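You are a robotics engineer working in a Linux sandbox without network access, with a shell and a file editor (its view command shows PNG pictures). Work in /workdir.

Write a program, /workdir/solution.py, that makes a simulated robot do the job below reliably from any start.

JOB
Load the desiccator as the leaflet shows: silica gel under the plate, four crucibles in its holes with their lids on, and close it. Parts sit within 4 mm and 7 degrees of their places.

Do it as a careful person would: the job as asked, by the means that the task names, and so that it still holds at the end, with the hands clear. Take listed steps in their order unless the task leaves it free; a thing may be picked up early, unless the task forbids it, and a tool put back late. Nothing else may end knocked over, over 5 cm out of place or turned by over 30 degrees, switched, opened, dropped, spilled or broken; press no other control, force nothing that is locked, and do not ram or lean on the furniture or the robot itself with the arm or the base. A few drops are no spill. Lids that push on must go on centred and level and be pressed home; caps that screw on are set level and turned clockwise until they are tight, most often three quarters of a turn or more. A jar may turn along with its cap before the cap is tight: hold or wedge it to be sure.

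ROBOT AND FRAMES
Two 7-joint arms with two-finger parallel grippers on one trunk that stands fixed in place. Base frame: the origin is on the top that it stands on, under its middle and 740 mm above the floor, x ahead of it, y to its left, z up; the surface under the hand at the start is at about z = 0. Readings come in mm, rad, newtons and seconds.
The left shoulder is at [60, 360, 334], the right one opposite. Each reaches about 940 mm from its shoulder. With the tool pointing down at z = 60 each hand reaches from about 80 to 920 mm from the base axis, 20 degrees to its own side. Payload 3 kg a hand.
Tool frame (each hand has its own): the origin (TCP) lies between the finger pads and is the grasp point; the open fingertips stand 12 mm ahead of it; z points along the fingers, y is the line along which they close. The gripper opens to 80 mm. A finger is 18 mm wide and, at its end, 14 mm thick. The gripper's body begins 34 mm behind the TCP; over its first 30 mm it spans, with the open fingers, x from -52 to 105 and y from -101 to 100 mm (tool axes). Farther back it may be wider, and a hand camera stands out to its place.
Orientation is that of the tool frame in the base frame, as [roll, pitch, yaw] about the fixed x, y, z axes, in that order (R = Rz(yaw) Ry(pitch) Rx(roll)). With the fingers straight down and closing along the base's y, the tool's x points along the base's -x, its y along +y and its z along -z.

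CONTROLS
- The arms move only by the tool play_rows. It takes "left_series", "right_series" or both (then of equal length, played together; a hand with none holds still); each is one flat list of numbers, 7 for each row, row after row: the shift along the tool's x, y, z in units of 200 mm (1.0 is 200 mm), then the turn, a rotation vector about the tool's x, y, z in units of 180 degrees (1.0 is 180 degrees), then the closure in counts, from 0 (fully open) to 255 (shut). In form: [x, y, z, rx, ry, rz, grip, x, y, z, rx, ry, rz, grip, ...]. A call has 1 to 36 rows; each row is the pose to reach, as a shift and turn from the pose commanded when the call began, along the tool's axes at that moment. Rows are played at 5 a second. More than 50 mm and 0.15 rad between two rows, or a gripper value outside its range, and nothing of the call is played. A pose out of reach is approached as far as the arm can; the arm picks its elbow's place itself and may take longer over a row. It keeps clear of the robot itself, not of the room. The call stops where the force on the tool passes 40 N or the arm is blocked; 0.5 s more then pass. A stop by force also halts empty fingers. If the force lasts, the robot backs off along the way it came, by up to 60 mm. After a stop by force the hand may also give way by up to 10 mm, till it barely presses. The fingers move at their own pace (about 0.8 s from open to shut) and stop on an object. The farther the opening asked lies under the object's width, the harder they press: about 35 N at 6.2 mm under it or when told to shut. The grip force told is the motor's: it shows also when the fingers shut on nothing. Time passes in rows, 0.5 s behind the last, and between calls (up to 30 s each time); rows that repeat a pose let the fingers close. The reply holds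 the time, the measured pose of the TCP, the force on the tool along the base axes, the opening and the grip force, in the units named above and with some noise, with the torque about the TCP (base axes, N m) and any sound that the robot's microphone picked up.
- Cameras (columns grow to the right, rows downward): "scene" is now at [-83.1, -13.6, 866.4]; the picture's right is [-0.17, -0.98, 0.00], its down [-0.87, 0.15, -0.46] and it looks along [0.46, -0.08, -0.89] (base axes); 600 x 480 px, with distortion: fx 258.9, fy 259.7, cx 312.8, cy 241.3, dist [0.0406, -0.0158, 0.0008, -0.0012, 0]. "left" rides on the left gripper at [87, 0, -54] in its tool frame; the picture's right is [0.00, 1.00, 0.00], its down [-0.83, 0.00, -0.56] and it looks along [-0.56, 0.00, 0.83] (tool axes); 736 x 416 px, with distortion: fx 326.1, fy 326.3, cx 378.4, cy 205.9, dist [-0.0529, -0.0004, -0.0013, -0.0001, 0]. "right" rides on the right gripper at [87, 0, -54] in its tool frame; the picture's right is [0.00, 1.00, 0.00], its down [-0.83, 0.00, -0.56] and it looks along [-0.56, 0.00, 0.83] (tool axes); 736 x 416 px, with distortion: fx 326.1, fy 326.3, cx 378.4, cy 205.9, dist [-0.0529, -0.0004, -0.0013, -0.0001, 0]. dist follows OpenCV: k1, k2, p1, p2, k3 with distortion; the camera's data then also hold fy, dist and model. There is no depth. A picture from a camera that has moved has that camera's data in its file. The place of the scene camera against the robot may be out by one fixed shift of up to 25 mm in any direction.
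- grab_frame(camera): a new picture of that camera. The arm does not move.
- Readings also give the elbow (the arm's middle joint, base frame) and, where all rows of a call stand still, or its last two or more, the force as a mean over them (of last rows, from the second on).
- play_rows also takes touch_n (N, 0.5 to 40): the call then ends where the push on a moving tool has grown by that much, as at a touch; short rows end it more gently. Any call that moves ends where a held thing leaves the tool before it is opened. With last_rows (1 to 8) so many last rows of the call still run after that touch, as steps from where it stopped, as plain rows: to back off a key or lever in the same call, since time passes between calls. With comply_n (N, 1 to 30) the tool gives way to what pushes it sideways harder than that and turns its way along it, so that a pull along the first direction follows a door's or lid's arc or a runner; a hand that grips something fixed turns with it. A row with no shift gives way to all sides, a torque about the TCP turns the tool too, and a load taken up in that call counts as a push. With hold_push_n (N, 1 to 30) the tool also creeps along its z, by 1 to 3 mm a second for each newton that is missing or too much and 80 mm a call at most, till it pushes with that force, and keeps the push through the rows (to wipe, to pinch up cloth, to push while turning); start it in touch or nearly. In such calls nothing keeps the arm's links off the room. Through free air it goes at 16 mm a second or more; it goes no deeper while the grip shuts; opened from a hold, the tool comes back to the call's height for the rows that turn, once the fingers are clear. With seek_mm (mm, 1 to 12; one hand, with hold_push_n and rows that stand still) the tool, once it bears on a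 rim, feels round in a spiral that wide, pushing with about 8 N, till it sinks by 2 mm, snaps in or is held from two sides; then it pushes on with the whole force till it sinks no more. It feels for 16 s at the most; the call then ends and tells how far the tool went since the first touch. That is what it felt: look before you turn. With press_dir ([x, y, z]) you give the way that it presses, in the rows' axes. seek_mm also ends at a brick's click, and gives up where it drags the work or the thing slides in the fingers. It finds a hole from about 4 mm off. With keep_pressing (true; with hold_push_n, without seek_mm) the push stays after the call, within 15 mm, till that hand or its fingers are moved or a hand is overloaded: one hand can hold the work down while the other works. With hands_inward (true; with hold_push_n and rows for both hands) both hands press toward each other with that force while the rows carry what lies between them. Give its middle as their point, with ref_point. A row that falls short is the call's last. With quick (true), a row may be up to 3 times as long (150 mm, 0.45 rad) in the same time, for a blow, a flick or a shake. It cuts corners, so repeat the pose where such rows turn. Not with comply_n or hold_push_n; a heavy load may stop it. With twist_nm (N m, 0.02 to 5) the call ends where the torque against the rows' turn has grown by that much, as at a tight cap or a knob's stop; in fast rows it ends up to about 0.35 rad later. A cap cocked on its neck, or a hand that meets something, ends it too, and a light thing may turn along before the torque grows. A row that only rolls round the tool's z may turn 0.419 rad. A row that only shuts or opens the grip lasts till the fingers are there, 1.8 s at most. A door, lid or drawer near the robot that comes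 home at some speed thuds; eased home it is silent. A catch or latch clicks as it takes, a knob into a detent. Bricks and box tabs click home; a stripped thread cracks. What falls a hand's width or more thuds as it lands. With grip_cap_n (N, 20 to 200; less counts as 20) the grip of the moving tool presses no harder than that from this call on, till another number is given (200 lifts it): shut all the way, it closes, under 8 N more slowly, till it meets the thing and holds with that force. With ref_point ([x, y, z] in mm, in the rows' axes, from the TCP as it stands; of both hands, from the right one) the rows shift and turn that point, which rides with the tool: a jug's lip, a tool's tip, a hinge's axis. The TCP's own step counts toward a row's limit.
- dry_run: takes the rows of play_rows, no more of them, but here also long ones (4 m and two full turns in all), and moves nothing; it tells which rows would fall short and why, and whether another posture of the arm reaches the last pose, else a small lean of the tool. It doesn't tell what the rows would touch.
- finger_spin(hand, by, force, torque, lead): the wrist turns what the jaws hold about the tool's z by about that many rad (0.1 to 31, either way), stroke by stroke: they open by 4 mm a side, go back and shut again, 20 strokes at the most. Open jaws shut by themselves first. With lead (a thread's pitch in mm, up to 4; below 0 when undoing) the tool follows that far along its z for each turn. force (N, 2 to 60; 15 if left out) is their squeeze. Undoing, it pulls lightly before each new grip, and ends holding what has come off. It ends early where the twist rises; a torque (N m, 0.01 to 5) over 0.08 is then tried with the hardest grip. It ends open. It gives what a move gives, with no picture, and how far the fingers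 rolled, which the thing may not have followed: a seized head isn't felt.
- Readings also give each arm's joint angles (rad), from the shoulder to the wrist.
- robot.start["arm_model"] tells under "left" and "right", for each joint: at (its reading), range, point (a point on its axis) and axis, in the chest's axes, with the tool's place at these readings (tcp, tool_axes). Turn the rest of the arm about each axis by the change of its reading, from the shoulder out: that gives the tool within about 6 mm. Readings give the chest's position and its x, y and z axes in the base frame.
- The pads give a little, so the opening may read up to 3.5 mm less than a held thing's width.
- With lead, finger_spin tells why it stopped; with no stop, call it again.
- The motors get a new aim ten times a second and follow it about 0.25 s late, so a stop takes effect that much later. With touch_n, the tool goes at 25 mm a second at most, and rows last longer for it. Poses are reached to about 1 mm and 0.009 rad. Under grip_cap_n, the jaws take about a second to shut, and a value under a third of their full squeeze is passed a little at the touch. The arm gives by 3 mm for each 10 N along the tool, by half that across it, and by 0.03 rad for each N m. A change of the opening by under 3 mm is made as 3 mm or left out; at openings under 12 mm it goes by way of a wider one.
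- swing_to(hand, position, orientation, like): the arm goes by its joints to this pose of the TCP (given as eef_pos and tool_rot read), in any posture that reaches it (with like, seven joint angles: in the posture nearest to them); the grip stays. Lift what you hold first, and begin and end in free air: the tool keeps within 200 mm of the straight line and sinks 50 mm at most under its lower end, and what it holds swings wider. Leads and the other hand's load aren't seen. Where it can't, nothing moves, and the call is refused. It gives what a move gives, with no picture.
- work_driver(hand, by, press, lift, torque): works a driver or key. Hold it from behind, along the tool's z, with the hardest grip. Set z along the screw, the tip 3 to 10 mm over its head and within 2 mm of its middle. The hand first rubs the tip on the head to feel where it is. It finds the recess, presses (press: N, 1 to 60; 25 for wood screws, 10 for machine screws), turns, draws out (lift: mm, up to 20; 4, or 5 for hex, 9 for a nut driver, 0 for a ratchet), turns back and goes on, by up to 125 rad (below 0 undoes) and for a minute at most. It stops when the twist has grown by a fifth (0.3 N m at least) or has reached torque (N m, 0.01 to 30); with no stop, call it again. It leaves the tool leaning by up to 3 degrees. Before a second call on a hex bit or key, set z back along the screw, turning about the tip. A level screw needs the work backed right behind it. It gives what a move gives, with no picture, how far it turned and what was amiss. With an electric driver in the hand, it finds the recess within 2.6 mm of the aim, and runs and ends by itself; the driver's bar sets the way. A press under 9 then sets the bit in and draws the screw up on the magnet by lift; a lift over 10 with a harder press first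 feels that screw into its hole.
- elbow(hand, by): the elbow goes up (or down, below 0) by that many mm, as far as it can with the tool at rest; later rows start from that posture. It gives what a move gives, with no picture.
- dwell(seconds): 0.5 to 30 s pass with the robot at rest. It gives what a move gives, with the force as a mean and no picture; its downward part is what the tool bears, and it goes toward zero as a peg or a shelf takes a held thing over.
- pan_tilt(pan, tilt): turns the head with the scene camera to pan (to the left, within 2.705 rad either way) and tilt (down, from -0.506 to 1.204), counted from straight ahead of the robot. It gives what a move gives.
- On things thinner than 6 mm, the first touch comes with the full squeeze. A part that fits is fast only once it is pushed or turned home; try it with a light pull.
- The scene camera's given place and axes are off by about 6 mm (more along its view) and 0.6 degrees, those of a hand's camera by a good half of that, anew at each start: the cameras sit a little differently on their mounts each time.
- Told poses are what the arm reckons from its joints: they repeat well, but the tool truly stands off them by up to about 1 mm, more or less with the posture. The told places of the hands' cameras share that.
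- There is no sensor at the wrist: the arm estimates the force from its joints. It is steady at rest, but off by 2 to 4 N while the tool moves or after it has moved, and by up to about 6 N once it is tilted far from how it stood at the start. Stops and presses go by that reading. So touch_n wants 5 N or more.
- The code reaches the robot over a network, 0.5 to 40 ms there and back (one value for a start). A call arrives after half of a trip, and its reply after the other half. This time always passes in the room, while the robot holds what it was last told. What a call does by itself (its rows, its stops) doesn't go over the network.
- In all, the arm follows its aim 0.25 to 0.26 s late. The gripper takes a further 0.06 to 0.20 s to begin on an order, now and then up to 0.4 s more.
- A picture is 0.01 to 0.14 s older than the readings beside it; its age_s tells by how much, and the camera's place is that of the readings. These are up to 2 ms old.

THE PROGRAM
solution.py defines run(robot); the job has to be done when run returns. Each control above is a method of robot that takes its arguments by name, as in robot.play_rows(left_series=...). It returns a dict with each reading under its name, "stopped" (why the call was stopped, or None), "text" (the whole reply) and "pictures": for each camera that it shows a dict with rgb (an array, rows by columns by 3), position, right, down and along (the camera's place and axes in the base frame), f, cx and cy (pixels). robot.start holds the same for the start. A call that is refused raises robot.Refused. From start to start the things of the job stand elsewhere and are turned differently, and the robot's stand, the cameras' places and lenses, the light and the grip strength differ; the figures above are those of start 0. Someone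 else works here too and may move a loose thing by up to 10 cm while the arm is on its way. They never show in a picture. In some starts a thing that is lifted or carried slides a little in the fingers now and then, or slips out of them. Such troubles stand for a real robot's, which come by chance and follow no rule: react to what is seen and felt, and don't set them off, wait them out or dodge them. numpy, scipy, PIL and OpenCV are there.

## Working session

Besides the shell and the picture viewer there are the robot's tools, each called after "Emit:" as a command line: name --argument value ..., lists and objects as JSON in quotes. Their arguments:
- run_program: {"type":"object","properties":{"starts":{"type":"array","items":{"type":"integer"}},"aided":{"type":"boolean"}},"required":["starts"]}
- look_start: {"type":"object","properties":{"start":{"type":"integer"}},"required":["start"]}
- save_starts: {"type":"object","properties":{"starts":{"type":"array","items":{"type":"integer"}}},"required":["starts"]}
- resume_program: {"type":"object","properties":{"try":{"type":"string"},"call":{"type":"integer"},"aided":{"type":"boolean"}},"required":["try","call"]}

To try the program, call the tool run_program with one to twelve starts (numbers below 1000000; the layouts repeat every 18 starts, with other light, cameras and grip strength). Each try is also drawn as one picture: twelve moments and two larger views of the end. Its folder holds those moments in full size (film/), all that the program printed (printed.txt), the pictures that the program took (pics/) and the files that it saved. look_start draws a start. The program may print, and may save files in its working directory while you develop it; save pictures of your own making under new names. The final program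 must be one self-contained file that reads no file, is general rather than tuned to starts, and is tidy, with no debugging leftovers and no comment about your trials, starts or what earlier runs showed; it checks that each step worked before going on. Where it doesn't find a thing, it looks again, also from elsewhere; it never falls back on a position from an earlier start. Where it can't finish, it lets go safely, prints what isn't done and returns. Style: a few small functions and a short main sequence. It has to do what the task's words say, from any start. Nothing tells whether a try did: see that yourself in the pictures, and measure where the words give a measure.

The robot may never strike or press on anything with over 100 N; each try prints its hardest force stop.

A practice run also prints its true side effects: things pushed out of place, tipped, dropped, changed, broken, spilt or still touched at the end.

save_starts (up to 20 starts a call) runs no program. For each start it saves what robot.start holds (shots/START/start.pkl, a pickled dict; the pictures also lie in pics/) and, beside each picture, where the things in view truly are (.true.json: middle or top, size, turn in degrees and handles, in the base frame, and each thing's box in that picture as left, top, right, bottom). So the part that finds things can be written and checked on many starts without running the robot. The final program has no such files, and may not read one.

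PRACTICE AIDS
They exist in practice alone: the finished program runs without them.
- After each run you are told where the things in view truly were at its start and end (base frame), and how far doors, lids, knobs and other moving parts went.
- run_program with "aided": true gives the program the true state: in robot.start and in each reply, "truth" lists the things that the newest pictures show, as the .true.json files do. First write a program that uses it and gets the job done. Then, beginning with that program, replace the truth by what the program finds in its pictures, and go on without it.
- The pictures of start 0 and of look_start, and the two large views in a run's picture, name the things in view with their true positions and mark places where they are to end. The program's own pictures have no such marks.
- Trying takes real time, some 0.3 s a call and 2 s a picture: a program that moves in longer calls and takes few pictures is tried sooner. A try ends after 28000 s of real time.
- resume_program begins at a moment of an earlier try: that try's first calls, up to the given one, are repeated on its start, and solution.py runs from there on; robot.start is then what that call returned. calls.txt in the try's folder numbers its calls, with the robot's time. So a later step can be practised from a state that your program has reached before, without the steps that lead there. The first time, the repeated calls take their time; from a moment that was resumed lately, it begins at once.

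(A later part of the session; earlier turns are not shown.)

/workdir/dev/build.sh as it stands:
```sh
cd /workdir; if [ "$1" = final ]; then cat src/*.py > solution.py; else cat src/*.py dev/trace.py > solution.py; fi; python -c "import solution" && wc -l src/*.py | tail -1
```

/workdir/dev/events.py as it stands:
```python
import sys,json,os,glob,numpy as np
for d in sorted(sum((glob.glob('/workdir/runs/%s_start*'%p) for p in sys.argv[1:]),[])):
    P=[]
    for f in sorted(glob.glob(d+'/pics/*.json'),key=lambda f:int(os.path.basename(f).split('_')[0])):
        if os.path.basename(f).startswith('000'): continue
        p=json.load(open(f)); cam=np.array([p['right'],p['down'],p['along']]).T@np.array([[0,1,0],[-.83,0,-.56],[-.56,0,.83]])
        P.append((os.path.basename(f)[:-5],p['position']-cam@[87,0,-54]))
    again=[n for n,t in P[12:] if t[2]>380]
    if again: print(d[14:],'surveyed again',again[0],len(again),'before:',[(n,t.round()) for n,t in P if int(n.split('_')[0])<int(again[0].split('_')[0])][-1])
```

```bash
cd /workdir; ls runs | tail -5; for d in runs/058_start5006 runs/059_start5009; do echo == $d; cut -c1-200 $d/out.txt | head -40; done
```

```text
057_start5018
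057_start5020
057_start5021
058_start5006
059_start5009
== runs/058_start5006
mounts [-2.1 -0.  -1.   0.1 -0.2 -0.2] [ 2.9 -2.  -0.1 -0.1  0.4  0.1]
survey t252 12 pic 11 call 51 ti(542,56) FALLEN90 yaw 122 [('silica gel tin', [543.0, 56.0, 28.0], 90, 32.0)]
!! made room tin [542.   56.6   0. ]
pick cover [654.4  80.9   0. ] r lean -0 w33.4 t286
   lower cover dz 0.3  held [-3.4 -0.5 70.4] [ 0.4 -0. ] (array([-1.4,  0.1, -0.3]), 0)
!! made room tin [542.   56.6   0. ]
!! Setback the tin could not be grasped fetch/pick:tin [542.1  57.1 171.4] t388 pic 25 call 139
survey t413 12 pic 31 call 164 ti(478,19) FALLEN90 yaw 120 [('silica gel tin', [479.0, 19.0, 29.0], 90, -150.0)]
pick tin/90 [478.9  20.8   0. ] r lean 27 w56.6 t443
   lower tin dz 1.2 touch held [13.3  0.3 28.7] [-25.9  -0.3] (array([2.1, 0.7, 0.5]), 7)
survey t484 12 pic 41 call 214  []
pick tin [442.7  38.9   0. ] r lean 0 w57.0 t512
   lower tin dz 29.0  held [-0.6  0.1 26.6] [-0.2  0.2] (array([ 0.3, -0.3, -0.2]), 0)
   sits 0 tin [-0.9  0.3  0. ] tilt 0 true [-1.  0.] 0 pic 45
END placed 1 t527 real 295 cpu 48 {'play_rows': 75, 'swing_to': 140, 'dry_run': 3, 'pic': 29} pics 46
== runs/059_start5009
mounts [ 0.3 -1.   8.5 -0.1 -0.   0.2] [ 1.3 -1.2  0.6 -0.4 -0.1  0.1]
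survey t498 12 pic 11 call 53 ti(546,186) FALLEN180 yaw -16 [('silica gel tin', [547.0, 187.0, 12.0], 180, 162.0)]
pick tin/180 [549.1 186.6   0. ] r lean 15 w56.9 t533
   lower tin dz 0.0  held [ 1.7 -0.6 18.6] [-12.9   0.1] (array([ 1.6, -0.7,  1.9]), 110)
survey t576 12 pic 20 call 102 ti(332,391) FALLEN90 yaw 112 [('silica gel tin', [336.0, 393.0, 29.0], 90, -157.0)]
pick tin/90 [333.4 391.2   0. ] l lean -56 w57.1 t607
   lower tin dz -0.2  held [-24.5   0.7  19.8] [47.5  0. ] (array([ 0. , -0. ,  0.3]), 7)
survey t654 12 pic 29 call 152  []
!! Setback a part slipped out of the fingers fetch/pick:tin/call [478.  359.8 132.7] t682 pic 31 call 166
survey t709 12 pic 37 call 193  []
pick tin [483.1 360.3   0. ] l lean 0 w56.4 t735
   lower tin dz 22.5  held [ 1.9  0.  32. ] [0.1 0.5] (array([0.2, 0.5, 0. ]), 0)
   sits 0 tin [0.5 0.3 0. ] tilt 0 true [0. 0.] 0 pic 42
END placed 1 t757 real 275 cpu 54 {'play_rows': 49, 'swing_to': 146, 'dry_run': 3, 'pic': 24} pics 43
```

```bash
cd /workdir && bash dev/build.sh final && md5sum solution.py && grep -nE "development|open\(|pickle|truth|print\(" solution.py; awk 'length>120' solution.py | wc -l; python -m pyflakes solution.py 2>&1 | head; cp solution.py old/final_candidate9.py; diff old/final_23of24.py solution.py
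```

```text
 1225 total
3c2409feeef01769ec2b182ec30921a4  solution.py
1221:        print("The desiccator is loaded and closed.")
1224:        print(f"Stopped: {why}. Not in place: {', '.join(left)}.")
0
python3.13: No module named pyflakes
107a108
> WHEEL = replace(FALLEN[0][0], width=23, hold_z=48)  # a tin on its side, as it is pinched by its faces
826c827,829
<     if yaws is not None:
---
>     if thing.part is WHEEL:
>         choices = [(thing.pose[5] + side * np.pi / 2, lean, cost) for lean, cost in LEANS.items() for side in (1, -1)]
>     elif yaws is not None:
851c854,855
<         seen = self.locate(view, thing, LOOSE if self.within(thing) else LEVEL)
---
>         if not self.locate(view, thing, LOOSE if self.within(thing) else LEVEL):
>             return bool(thing.part.fallen)  # a fallen part shows poorly from close by, so the fingers have to tell
853c857
<         return seen and not turned and apart(thing.foot, mapped) < 8
---
>         return not turned and apart(thing.foot, mapped) < 8
964a969,971
>         if thing.part is FALLEN[0][0]:  # a tin that has rolled up to something still has its faces free
>             thing.part = WHEEL
>             return
```

Emit:
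run_program --starts '[6012,6013,6014,6015,6016,6017,6018,6019,6020,6021,6022,6023]' --aided false

```text
start 6012: the program ran to its end; ended at 562 s after 407 calls; force stops 0; side effects: none; picture: runs/060_start6012/film.png
truly, at the start (base frame, mm): glass desiccator middle [354.0, -130.0, 46.0], turned 90.0 degrees; silica gel tin middle [500.0, -182.0, 12.0], turned -169.0 degrees; porcelain plate middle [409.0, 70.0, 24.0], turned 16.0 degrees; crucible middle [465.0, 332.0, 19.0], turned -85.0 degrees; crucible lid middle [98.0, -243.0, 12.0], turned -106.0 degrees; crucible middle [182.0, -22.0, 19.0], turned 146.0 degrees; crucible lid middle [181.0, -152.0, 12.0], turned 132.0 degrees; crucible middle [696.0, 93.0, 19.0], turned -38.0 degrees; crucible lid middle [417.0, -547.0, 12.0], turned 61.0 degrees; crucible middle [390.0, 217.0, 19.0], turned 111.0 degrees; desiccator lid middle [401.0, -343.0, 38.0], turned 82.0 degrees; leaflet middle [694.0, -199.0, 133.0], turned -93.0 degrees
truly, at the end (base frame, mm): glass desiccator middle [353.0, -130.0, 46.0], turned 91.0 degrees; porcelain plate middle [353.0, -131.0, 66.0], turned -90.0 degrees; crucible lid middle [320.0, -166.0, 75.0], turned -31.0 degrees; crucible middle [319.0, -98.0, 51.0], turned 144.0 degrees; crucible lid middle [385.0, -164.0, 75.0], turned -93.0 degrees; crucible middle [320.0, -164.0, 50.0], turned 83.0 degrees; crucible lid middle [386.0, -97.0, 75.0], turned 152.0 degrees; crucible lid middle [318.0, -98.0, 75.0], turned 129.0 degrees; desiccator lid middle [353.0, -131.0, 130.0], turned 82.0 degrees
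The desiccator is loaded and closed.

start 6013: the program ran to its end; ended at 478 s after 353 calls; force stops 0; side effects: none; picture: runs/060_start6013/film.png
truly, at the start (base frame, mm): glass desiccator middle [367.0, -38.0, 46.0], turned 97.0 degrees; silica gel tin middle [150.0, 70.0, 12.0], turned 70.0 degrees; porcelain plate middle [463.0, 192.0, 24.0], turned 123.0 degrees; crucible middle [188.0, 157.0, 19.0], turned 2.0 degrees; crucible lid middle [178.0, -99.0, 12.0], turned -138.0 degrees; crucible middle [272.0, 312.0, 19.0], turned -144.0 degrees; crucible lid middle [304.0, -482.0, 12.0], turned -14.0 degrees; crucible middle [481.0, 349.0, 19.0], turned 78.0 degrees; crucible lid middle [198.0, -270.0, 12.0], turned 66.0 degrees; crucible middle [459.0, 417.0, 19.0], turned -11.0 degrees; crucible lid middle [322.0, -263.0, 12.0], turned -85.0 degrees; desiccator lid middle [455.0, -265.0, 38.0], turned 90.0 degrees; leaflet middle [695.0, -118.0, 133.0], turned -86.0 degrees
truly, at the end (base frame, mm): glass desiccator middle [367.0, -38.0, 46.0], turned 97.0 degrees; porcelain plate middle [367.0, -39.0, 66.0], turned 90.0 degrees; crucible lid middle [400.0, -72.0, 75.0], turned -154.0 degrees; crucible lid middle [334.0, -6.0, 75.0], turned 152.0 degrees; crucible middle [334.0, -72.0, 51.0], turned -43.0 degrees; crucible lid middle [400.0, -7.0, 75.0], turned 51.0 degrees; crucible middle [334.0, -6.0, 51.0], turned -160.0 degrees; crucible lid middle [333.0, -71.0, 75.0], turned -130.0 degrees; desiccator lid middle [367.0, -38.0, 130.0], turned 89.0 degrees
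The desiccator is loaded and closed.

start 6014: the program ran to its end; ended at 495 s after 382 calls; force stops 0; side effects: none; picture: runs/060_start6014/film.png
truly, at the start (base frame, mm): glass desiccator middle [496.0, -159.0, 46.0], turned -68.0 degrees; silica gel tin middle [484.0, 73.0, 12.0], turned -78.0 degrees; porcelain plate middle [258.0, 101.0, 24.0], turned -169.0 degrees; crucible middle [213.0, -77.0, 19.0], turned 138.0 degrees; crucible lid middle [674.0, -96.0, 12.0], turned 159.0 degrees; crucible middle [123.0, 130.0, 19.0], turned 94.0 degrees; crucible lid middle [803.0, 171.0, 12.0], turned -53.0 degrees; crucible middle [126.0, -206.0, 19.0], turned 123.0 degrees; crucible lid middle [777.0, -197.0, 12.0], turned -26.0 degrees; crucible middle [96.0, -107.0, 19.0], turned -120.0 degrees; crucible lid middle [811.0, -44.0, 12.0], turned 173.0 degrees; desiccator lid middle [653.0, 81.0, 38.0], turned 180.0 degrees; leaflet middle [412.0, 353.0, 133.0], turned -3.0 degrees
truly, at the end (base frame, mm): glass desiccator middle [496.0, -159.0, 46.0], turned -68.0 degrees; porcelain plate middle [494.0, -159.0, 66.0], turned 91.0 degrees; crucible middle [461.0, -126.0, 50.0], turned -67.0 degrees; crucible lid middle [460.0, -126.0, 75.0], turned 54.0 degrees; crucible lid middle [527.0, -191.0, 75.0], turned -154.0 degrees; crucible middle [527.0, -125.0, 50.0], turned 83.0 degrees; crucible lid middle [527.0, -125.0, 75.0], turned 36.0 degrees; crucible middle [462.0, -192.0, 51.0], turned 135.0 degrees; crucible lid middle [462.0, -191.0, 75.0], turned -127.0 degrees; desiccator lid middle [495.0, -158.0, 130.0], turned 180.0 degrees
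The desiccator is loaded and closed.

start 6015: the program ran to its end; ended at 597 s after 430 calls; force stops 0; side effects: none; picture: runs/060_start6015/film.png
truly, at the start (base frame, mm): glass desiccator middle [309.0, -156.0, 46.0], turned 91.0 degrees; silica gel tin middle [219.0, 127.0, 12.0], turned -174.0 degrees; porcelain plate middle [355.0, 56.0, 24.0], turned -167.0 degrees; crucible middle [296.0, 198.0, 19.0], turned -84.0 degrees; crucible lid middle [340.0, -557.0, 12.0], turned 119.0 degrees; crucible middle [465.0, 272.0, 19.0], turned -160.0 degrees; crucible lid middle [216.0, -335.0, 12.0], turned 54.0 degrees; crucible middle [336.0, 281.0, 19.0], turned -144.0 degrees; crucible lid middle [88.0, -196.0, 12.0], turned -59.0 degrees; crucible middle [78.0, 60.0, 19.0], turned 132.0 degrees; desiccator lid middle [405.0, -365.0, 38.0], turned 90.0 degrees; leaflet middle [628.0, -182.0, 133.0], turned -93.0 degrees
truly, at the end (base frame, mm): glass desiccator middle [309.0, -156.0, 46.0], turned 91.0 degrees; porcelain plate middle [308.0, -156.0, 66.0], turned 90.0 degrees; crucible middle [341.0, -123.0, 51.0], turned 21.0 degrees; crucible lid middle [341.0, -122.0, 75.0], turned -135.0 degrees; crucible lid middle [276.0, -191.0, 75.0], turned -114.0 degrees; crucible lid middle [341.0, -189.0, 75.0], turned 151.0 degrees; crucible lid middle [274.0, -123.0, 75.0], turned -66.0 degrees; desiccator lid middle [309.0, -156.0, 130.0], turned 104.0 degrees
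The desiccator is loaded and closed.

start 6016: the program ran to its end; ended at 529 s after 380 calls; force stops 0; side effects: none; picture: runs/060_start6016/film.png
truly, at the start (base frame, mm): glass desiccator middle [350.0, -130.0, 46.0], turned 90.0 degrees; silica gel tin middle [510.0, -137.0, 12.0], turned -31.0 degrees; porcelain plate middle [460.0, 85.0, 24.0], turned 110.0 degrees; crucible middle [361.0, 233.0, 19.0], turned -39.0 degrees; crucible lid middle [173.0, -216.0, 12.0], turned -91.0 degrees; crucible middle [185.0, 29.0, 19.0], turned 40.0 degrees; crucible lid middle [232.0, -337.0, 12.0], turned -156.0 degrees; crucible middle [194.0, -81.0, 19.0], turned 78.0 degrees; crucible middle [636.0, 210.0, 19.0], turned -154.0 degrees; crucible lid middle [389.0, -551.0, 12.0], turned 137.0 degrees; desiccator lid middle [421.0, -378.0, 38.0], turned 100.0 degrees; leaflet middle [692.0, -165.0, 133.0], turned -83.0 degrees
truly, at the end (base frame, mm): glass desiccator middle [350.0, -130.0, 46.0], turned 90.0 degrees; porcelain plate middle [350.0, -131.0, 66.0], turned 0.0 degrees; crucible lid middle [383.0, -163.0, 75.0], turned 148.0 degrees; crucible middle [383.0, -97.0, 50.0], turned 97.0 degrees; crucible lid middle [383.0, -98.0, 75.0], turned -141.0 degrees; crucible lid middle [316.0, -164.0, 75.0], turned 140.0 degrees; crucible lid middle [316.0, -97.0, 75.0], turned 47.0 degrees; desiccator lid middle [351.0, -129.0, 130.0], turned -140.0 degrees
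The desiccator is loaded and closed.

start 6017: the program ran to its end; ended at 437 s after 323 calls; force stops 0; side effects: none; picture: runs/060_start6017/film.png
truly, at the start (base frame, mm): glass desiccator middle [349.0, -54.0, 46.0], turned 83.0 degrees; silica gel tin middle [177.0, 140.0, 12.0], turned 71.0 degrees; porcelain plate middle [407.0, 196.0, 24.0], turned 85.0 degrees; crucible middle [206.0, 232.0, 19.0], turned -29.0 degrees; crucible lid middle [521.0, 47.0, 12.0], turned -5.0 degrees; crucible middle [283.0, 132.0, 19.0], turned -6.0 degrees; crucible lid middle [136.0, 6.0, 12.0], turned -77.0 degrees; crucible middle [628.0, 264.0, 19.0], turned 28.0 degrees; crucible lid middle [419.0, -397.0, 12.0], turned -175.0 degrees; crucible middle [219.0, 306.0, 19.0], turned -19.0 degrees; crucible lid middle [126.0, -190.0, 12.0], turned -108.0 degrees; desiccator lid middle [455.0, -265.0, 38.0], turned 90.0 degrees; leaflet middle [690.0, -95.0, 133.0], turned -91.0 degrees
truly, at the end (base frame, mm): glass desiccator middle [349.0, -54.0, 46.0], turned 84.0 degrees; porcelain plate middle [348.0, -55.0, 66.0], turned 1.0 degrees; crucible lid middle [380.0, -23.0, 75.0], turned -124.0 degrees; crucible lid middle [313.0, -22.0, 75.0], turned -165.0 degrees; crucible lid middle [316.0, -89.0, 75.0], turned 156.0 degrees; crucible middle [314.0, -22.0, 51.0], turned -46.0 degrees; crucible lid middle [382.0, -87.0, 75.0], turned 102.0 degrees; desiccator lid middle [348.0, -55.0, 130.0], turned 90.0 degrees
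The desiccator is loaded and closed.

start 6018: the program ran to its end; ended at 497 s after 365 calls; force stops 0; side effects: none; picture: runs/060_start6018/film.png
truly, at the start (base frame, mm): glass desiccator middle [350.0, -130.0, 46.0], turned 90.0 degrees; silica gel tin middle [514.0, -108.0, 12.0], turned -30.0 degrees; porcelain plate middle [432.0, 133.0, 24.0], turned 81.0 degrees; crucible middle [215.0, -81.0, 19.0], turned 39.0 degrees; crucible middle [649.0, 167.0, 19.0], turned -171.0 degrees; crucible middle [377.0, 327.0, 19.0], turned 155.0 degrees; crucible lid middle [293.0, -290.0, 12.0], turned 158.0 degrees; crucible middle [209.0, 157.0, 19.0], turned -88.0 degrees; crucible lid middle [217.0, -275.0, 12.0], turned -142.0 degrees; desiccator lid middle [436.0, -451.0, 38.0], turned -178.0 degrees; leaflet middle [683.0, -142.0, 133.0], turned -91.0 degrees
truly, at the end (base frame, mm): glass desiccator middle [350.0, -130.0, 46.0], turned 90.0 degrees; porcelain plate middle [349.0, -131.0, 66.0], turned 0.0 degrees; crucible lid middle [316.0, -164.0, 75.0], turned -55.0 degrees; crucible lid middle [316.0, -99.0, 75.0], turned -148.0 degrees; crucible lid middle [382.0, -97.0, 75.0], turned -67.0 degrees; crucible middle [382.0, -98.0, 51.0], turned -26.0 degrees; crucible lid middle [382.0, -164.0, 75.0], turned 172.0 degrees; desiccator lid middle [351.0, -130.0, 130.0], turned -148.0 degrees
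The desiccator is loaded and closed.

start 6019: the program ran to its end; ended at 447 s after 338 calls; force stops 0; side effects: none; picture: runs/060_start6019/film.png
truly, at the start (base frame, mm): glass desiccator middle [414.0, -58.0, 46.0], turned 178.0 degrees; silica gel tin middle [525.0, 215.0, 12.0], turned 62.0 degrees; porcelain plate middle [327.0, 187.0, 24.0], turned 89.0 degrees; crucible middle [166.0, 167.0, 19.0], turned 84.0 degrees; crucible lid middle [205.0, 5.0, 12.0], turned -134.0 degrees; crucible middle [331.0, 441.0, 19.0], turned -135.0 degrees; crucible lid middle [488.0, -425.0, 12.0], turned -83.0 degrees; crucible middle [186.0, 234.0, 19.0], turned -137.0 degrees; crucible lid middle [210.0, -213.0, 12.0], turned -157.0 degrees; crucible middle [436.0, 384.0, 19.0], turned -79.0 degrees; crucible lid middle [276.0, -332.0, 12.0], turned -149.0 degrees; desiccator lid middle [426.0, -263.0, 38.0], turned 90.0 degrees; leaflet middle [704.0, -33.0, 133.0], turned -96.0 degrees
truly, at the end (base frame, mm): glass desiccator middle [414.0, -58.0, 46.0], turned 178.0 degrees; porcelain plate middle [414.0, -58.0, 66.0], turned 0.0 degrees; crucible lid middle [447.0, -91.0, 75.0], turned 31.0 degrees; crucible middle [380.0, -91.0, 51.0], turned -90.0 degrees; crucible lid middle [380.0, -24.0, 75.0], turned 156.0 degrees; crucible lid middle [447.0, -24.0, 75.0], turned -82.0 degrees; crucible middle [380.0, -25.0, 51.0], turned 56.0 degrees; crucible lid middle [381.0, -91.0, 75.0], turned -105.0 degrees; desiccator lid middle [414.0, -58.0, 130.0], turned 90.0 degrees
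The desiccator is loaded and closed.

start 6020: the program ran to its end; ended at 495 s after 350 calls; force stops 0; side effects: none; picture: runs/060_start6020/film.png
truly, at the start (base frame, mm): glass desiccator middle [251.0, -141.0, 46.0], turned -88.0 degrees; silica gel tin middle [182.0, 46.0, 12.0], turned -49.0 degrees; porcelain plate middle [449.0, 113.0, 24.0], turned 178.0 degrees; crucible middle [398.0, -16.0, 19.0], turned 137.0 degrees; crucible lid middle [521.0, -129.0, 12.0], turned -2.0 degrees; crucible middle [611.0, 198.0, 19.0], turned -92.0 degrees; crucible lid middle [423.0, -145.0, 12.0], turned 131.0 degrees; crucible middle [223.0, 174.0, 19.0], turned 64.0 degrees; crucible lid middle [269.0, -374.0, 12.0], turned -91.0 degrees; crucible middle [313.0, 256.0, 19.0], turned 126.0 degrees; crucible lid middle [175.0, -294.0, 12.0], turned 39.0 degrees; desiccator lid middle [441.0, -363.0, 38.0], turned 93.0 degrees; leaflet middle [684.0, -88.0, 133.0], turned -93.0 degrees
truly, at the end (base frame, mm): glass desiccator middle [267.0, -105.0, 46.0], turned -89.0 degrees; porcelain plate middle [267.0, -105.0, 66.0], turned 92.0 degrees; crucible lid middle [301.0, -136.0, 75.0], turned 101.0 degrees; crucible lid middle [232.0, -73.0, 75.0], turned -48.0 degrees; crucible middle [299.0, -71.0, 51.0], turned 126.0 degrees; crucible lid middle [298.0, -71.0, 75.0], turned 166.0 degrees; crucible lid middle [236.0, -139.0, 75.0], turned -138.0 degrees; desiccator lid middle [266.0, -105.0, 130.0], turned 63.0 degrees
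The desiccator is loaded and closed.

start 6021: the program ran to its end; ended at 499 s after 365 calls; force stops 0; side effects: none; picture: runs/060_start6021/film.png
truly, at the start (base frame, mm): glass desiccator middle [410.0, -65.0, 46.0], turned -178.0 degrees; silica gel tin middle [92.0, -98.0, 12.0], turned -2.0 degrees; porcelain plate middle [435.0, 136.0, 24.0], turned 85.0 degrees; crucible middle [115.0, 27.0, 19.0], turned -165.0 degrees; crucible lid middle [206.0, -116.0, 12.0], turned -39.0 degrees; crucible middle [448.0, 280.0, 19.0], turned 83.0 degrees; crucible lid middle [258.0, -416.0, 12.0], turned -120.0 degrees; crucible middle [330.0, 289.0, 19.0], turned -154.0 degrees; crucible lid middle [393.0, -505.0, 12.0], turned 92.0 degrees; crucible middle [119.0, 118.0, 19.0], turned -112.0 degrees; crucible lid middle [82.0, -182.0, 12.0], turned -170.0 degrees; desiccator lid middle [409.0, -353.0, 38.0], turned 82.0 degrees; leaflet middle [674.0, -26.0, 133.0], turned -89.0 degrees; bottle cap middle [875.0, -542.0, 197.0], turned -102.0 degrees; reagent bottle middle [875.0, -542.0, 139.0], turned -102.0 degrees
truly, at the end (base frame, mm): glass desiccator middle [410.0, -64.0, 46.0], turned -178.0 degrees; porcelain plate middle [409.0, -62.0, 66.0], turned -1.0 degrees; crucible lid middle [442.0, -95.0, 75.0], turned -54.0 degrees; crucible lid middle [375.0, -96.0, 75.0], turned -123.0 degrees; crucible middle [443.0, -30.0, 50.0], turned -98.0 degrees; crucible lid middle [377.0, -29.0, 75.0], turned -44.0 degrees; crucible lid middle [443.0, -30.0, 75.0], turned 117.0 degrees; desiccator lid middle [410.0, -64.0, 130.0], turned -173.0 degrees
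The desiccator is loaded and closed.

start 6022: the program ran to its end; ended at 551 s after 403 calls; force stops 0; side effects: none; picture: runs/060_start6022/film.png
truly, at the start (base frame, mm): glass desiccator middle [341.0, -103.0, 46.0], turned 96.0 degrees; silica gel tin middle [197.0, 65.0, 12.0], turned -82.0 degrees; porcelain plate middle [396.0, 129.0, 24.0], turned -1.0 degrees; crucible middle [522.0, 141.0, 19.0], turned -49.0 degrees; crucible lid middle [128.0, -173.0, 12.0], turned 152.0 degrees; crucible middle [140.0, 184.0, 19.0], turned -60.0 degrees; crucible lid middle [204.0, -301.0, 12.0], turned -83.0 degrees; crucible middle [257.0, 322.0, 19.0], turned -24.0 degrees; crucible lid middle [324.0, -561.0, 12.0], turned 25.0 degrees; crucible middle [369.0, 300.0, 19.0], turned 91.0 degrees; desiccator lid middle [382.0, -362.0, 38.0], turned 111.0 degrees; leaflet middle [633.0, -199.0, 133.0], turned -85.0 degrees; bottle cap middle [875.0, -592.0, 197.0], turned -102.0 degrees
truly, at the end (base frame, mm): glass desiccator middle [342.0, -103.0, 46.0], turned 95.0 degrees; porcelain plate middle [343.0, -103.0, 66.0], turned -90.0 degrees; crucible lid middle [376.0, -135.0, 75.0], turned 170.0 degrees; crucible lid middle [311.0, -136.0, 75.0], turned 69.0 degrees; crucible lid middle [377.0, -69.0, 75.0], turned -140.0 degrees; crucible lid middle [310.0, -69.0, 75.0], turned 20.0 degrees; desiccator lid middle [342.0, -102.0, 130.0], turned 96.0 degrees
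The desiccator is loaded and closed.

start 6023: the program ran to its end; ended at 463 s after 348 calls; force stops 0; side effects: none; picture: runs/060_start6023/film.png
truly, at the start (base frame, mm): glass desiccator middle [345.0, -96.0, 46.0], turned 83.0 degrees; silica gel tin middle [100.0, 142.0, 12.0], turned 41.0 degrees; porcelain plate middle [429.0, 123.0, 24.0], turned 95.0 degrees; crucible middle [543.0, -52.0, 19.0], turned -83.0 degrees; crucible lid middle [168.0, -150.0, 12.0], turned 164.0 degrees; crucible middle [361.0, 258.0, 19.0], turned -60.0 degrees; crucible lid middle [283.0, -314.0, 12.0], turned 126.0 degrees; crucible middle [524.0, 310.0, 19.0], turned -97.0 degrees; crucible middle [264.0, 74.0, 19.0], turned 102.0 degrees; crucible lid middle [208.0, -356.0, 12.0], turned 104.0 degrees; desiccator lid middle [455.0, -322.0, 38.0], turned 90.0 degrees; leaflet middle [702.0, -81.0, 133.0], turned -91.0 degrees; bottle cap middle [925.0, -542.0, 197.0], turned -102.0 degrees
truly, at the end (base frame, mm): glass desiccator middle [345.0, -95.0, 46.0], turned 83.0 degrees; porcelain plate middle [344.0, -94.0, 66.0], turned 0.0 degrees; crucible middle [377.0, -127.0, 50.0], turned 83.0 degrees; crucible lid middle [377.0, -128.0, 75.0], turned -91.0 degrees; crucible lid middle [376.0, -61.0, 75.0], turned -37.0 degrees; crucible lid middle [310.0, -127.0, 75.0], turned -78.0 degrees; crucible lid middle [312.0, -61.0, 75.0], turned -137.0 degrees; desiccator lid middle [346.0, -96.0, 130.0], turned 91.0 degrees
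The desiccator is loaded and closed.
```

```bash
cd /workdir && python dev/check_pics.py 060; python dev/events.py 060; md5sum solution.py
```

```text
060_start6012 tin 154_right.png [-0.7 -0.7] 1.0 mm match [0.97 1.  ] pictures 81
060_start6013 tin 102_right.png [-0.9 -0.6] 1.1 mm match [0.37 1.  ] pictures 71
060_start6014 tin 087_left.png [-0.6 -0.8] 1.0 mm match [0.77 1.  ] pictures 76
060_start6015 tin 177_left.png [0.  0.5] 0.5 mm match [0.4 1. ] pictures 81
060_start6016 tin 147_right.png [ 0.5 -0.1] 0.5 mm match [0.99 1.  ] pictures 73
060_start6017 tin 086_right.png [-1.1  0.5] 1.2 mm match [1. 1.] pictures 65
060_start6018 tin 087_left.png [0.2 0.2] 0.3 mm match [0.99 1.  ] pictures 71
060_start6019 tin 134_right.png [ 0.6 -0.9] 1.1 mm match [0.99 1.  ] pictures 69
060_start6020 tin 101_left.png [ 0.1 -0. ] 0.1 mm match [0.95 1.  ] pictures 70
060_start6021 tin 106_left.png [-1.1  0.3] 1.2 mm match [0.44 1.  ] pictures 71
060_start6022 tin 086_right.png [-0.7  0.7] 1.0 mm match [0.98 1.  ] pictures 81
060_start6023 tin 089_right.png [1.2 1. ] 1.6 mm match [1. 1.] pictures 69
060_start6022 surveyed again 321_left 6 before: ('314_left', array([ 210., -298.,   54.]))
3c2409feeef01769ec2b182ec30921a4  solution.py
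```

View /tmp/a.png

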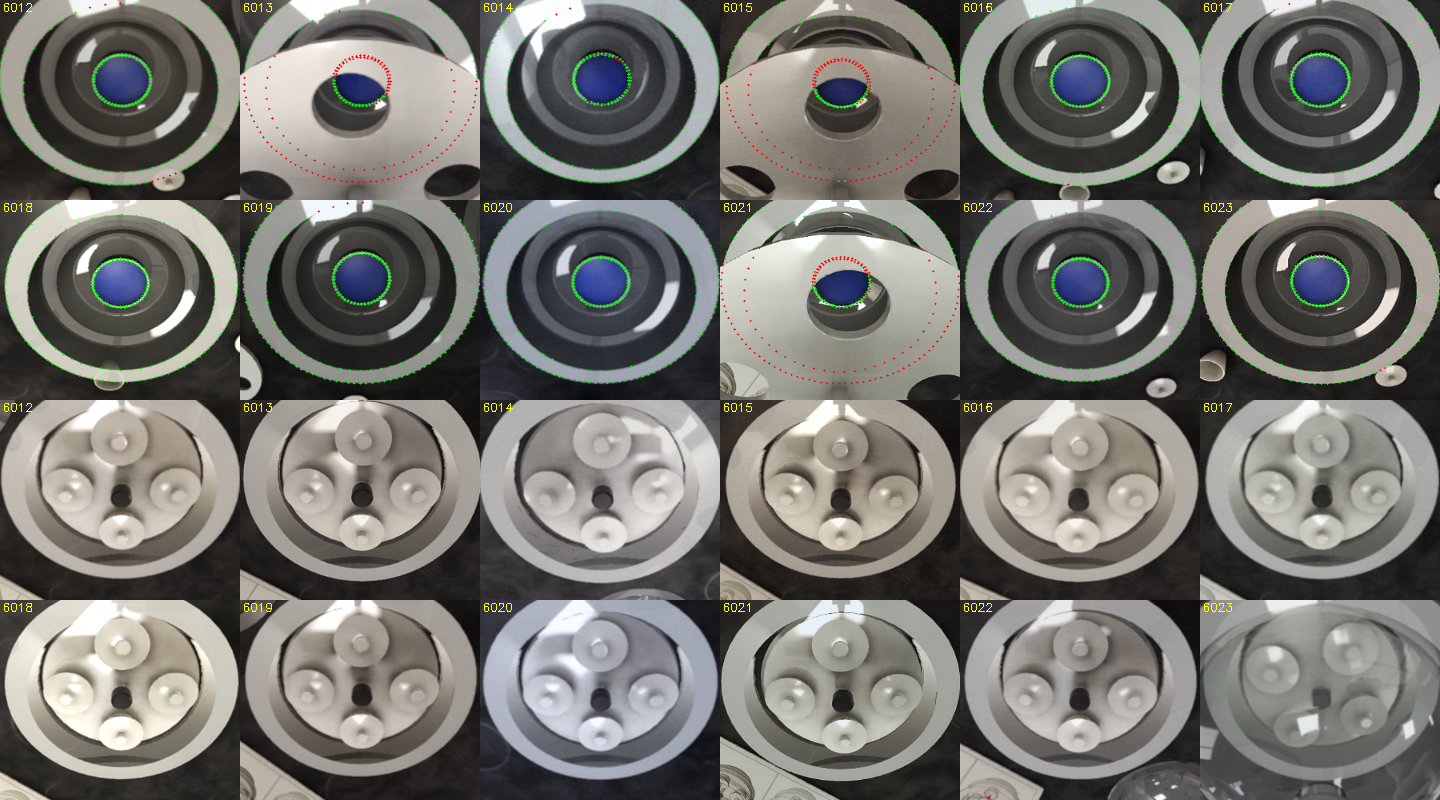

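```bash
cd /workdir && sed -n '308,325p' runs/060_start6022/calls.txt | cut -c1-200; ls runs/060_start6022/pics | grep png | sort -n | awk -F_ '$1>305 && $1<365' | tr '\n' ' '; python - <<'E'
import glob,os,cv2,numpy as np
d='runs/060_start6022'
P=[f for f in sorted(glob.glob(d+'/pics/*.png'),key=lambda f:int(os.path.basename(f).split('_')[0])) if 310<=int(os.path.basename(f).split('_')[0])<=365][:12]
im=[cv2.putText(cv2.resize(cv2.imread(f),(490,277)),os.path.basename(f),(5,18),0,.6,(0,255,255),1) for f in P]
while len(im)<12: im.append(im[0]*0)
cv2.imwrite('/tmp/b.png',np.vstack([np.hstack(im[i:i+3]) for i in (0,3,6,9)]))
E
```

```text
308 423.5 s swing_to
309 425.7 s swing_to
310 427.5 s swing_to
311 430.0 s swing_to
312 430.0 s dry_run
313 430.0 s grab_frame
314 435.0 s swing_to
315 437.7 s swing_to
316 439.7 s swing_to
317 441.7 s swing_to
318 441.7 s dry_run
319 443.0 s play_rows
320 443.0 s grab_frame
321 444.4 s play_rows
322 444.4 s grab_frame
323 446.4 s play_rows
324 448.1 s play_rows
325 449.9 s play_rows
306_left.png 311_left.png 314_left.png 321_left.png 325_left.png 328_left.png 336_right.png 340_right.png 343_right.png 346_right.png 353_left.png 360_left.png 362_left.png 
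```

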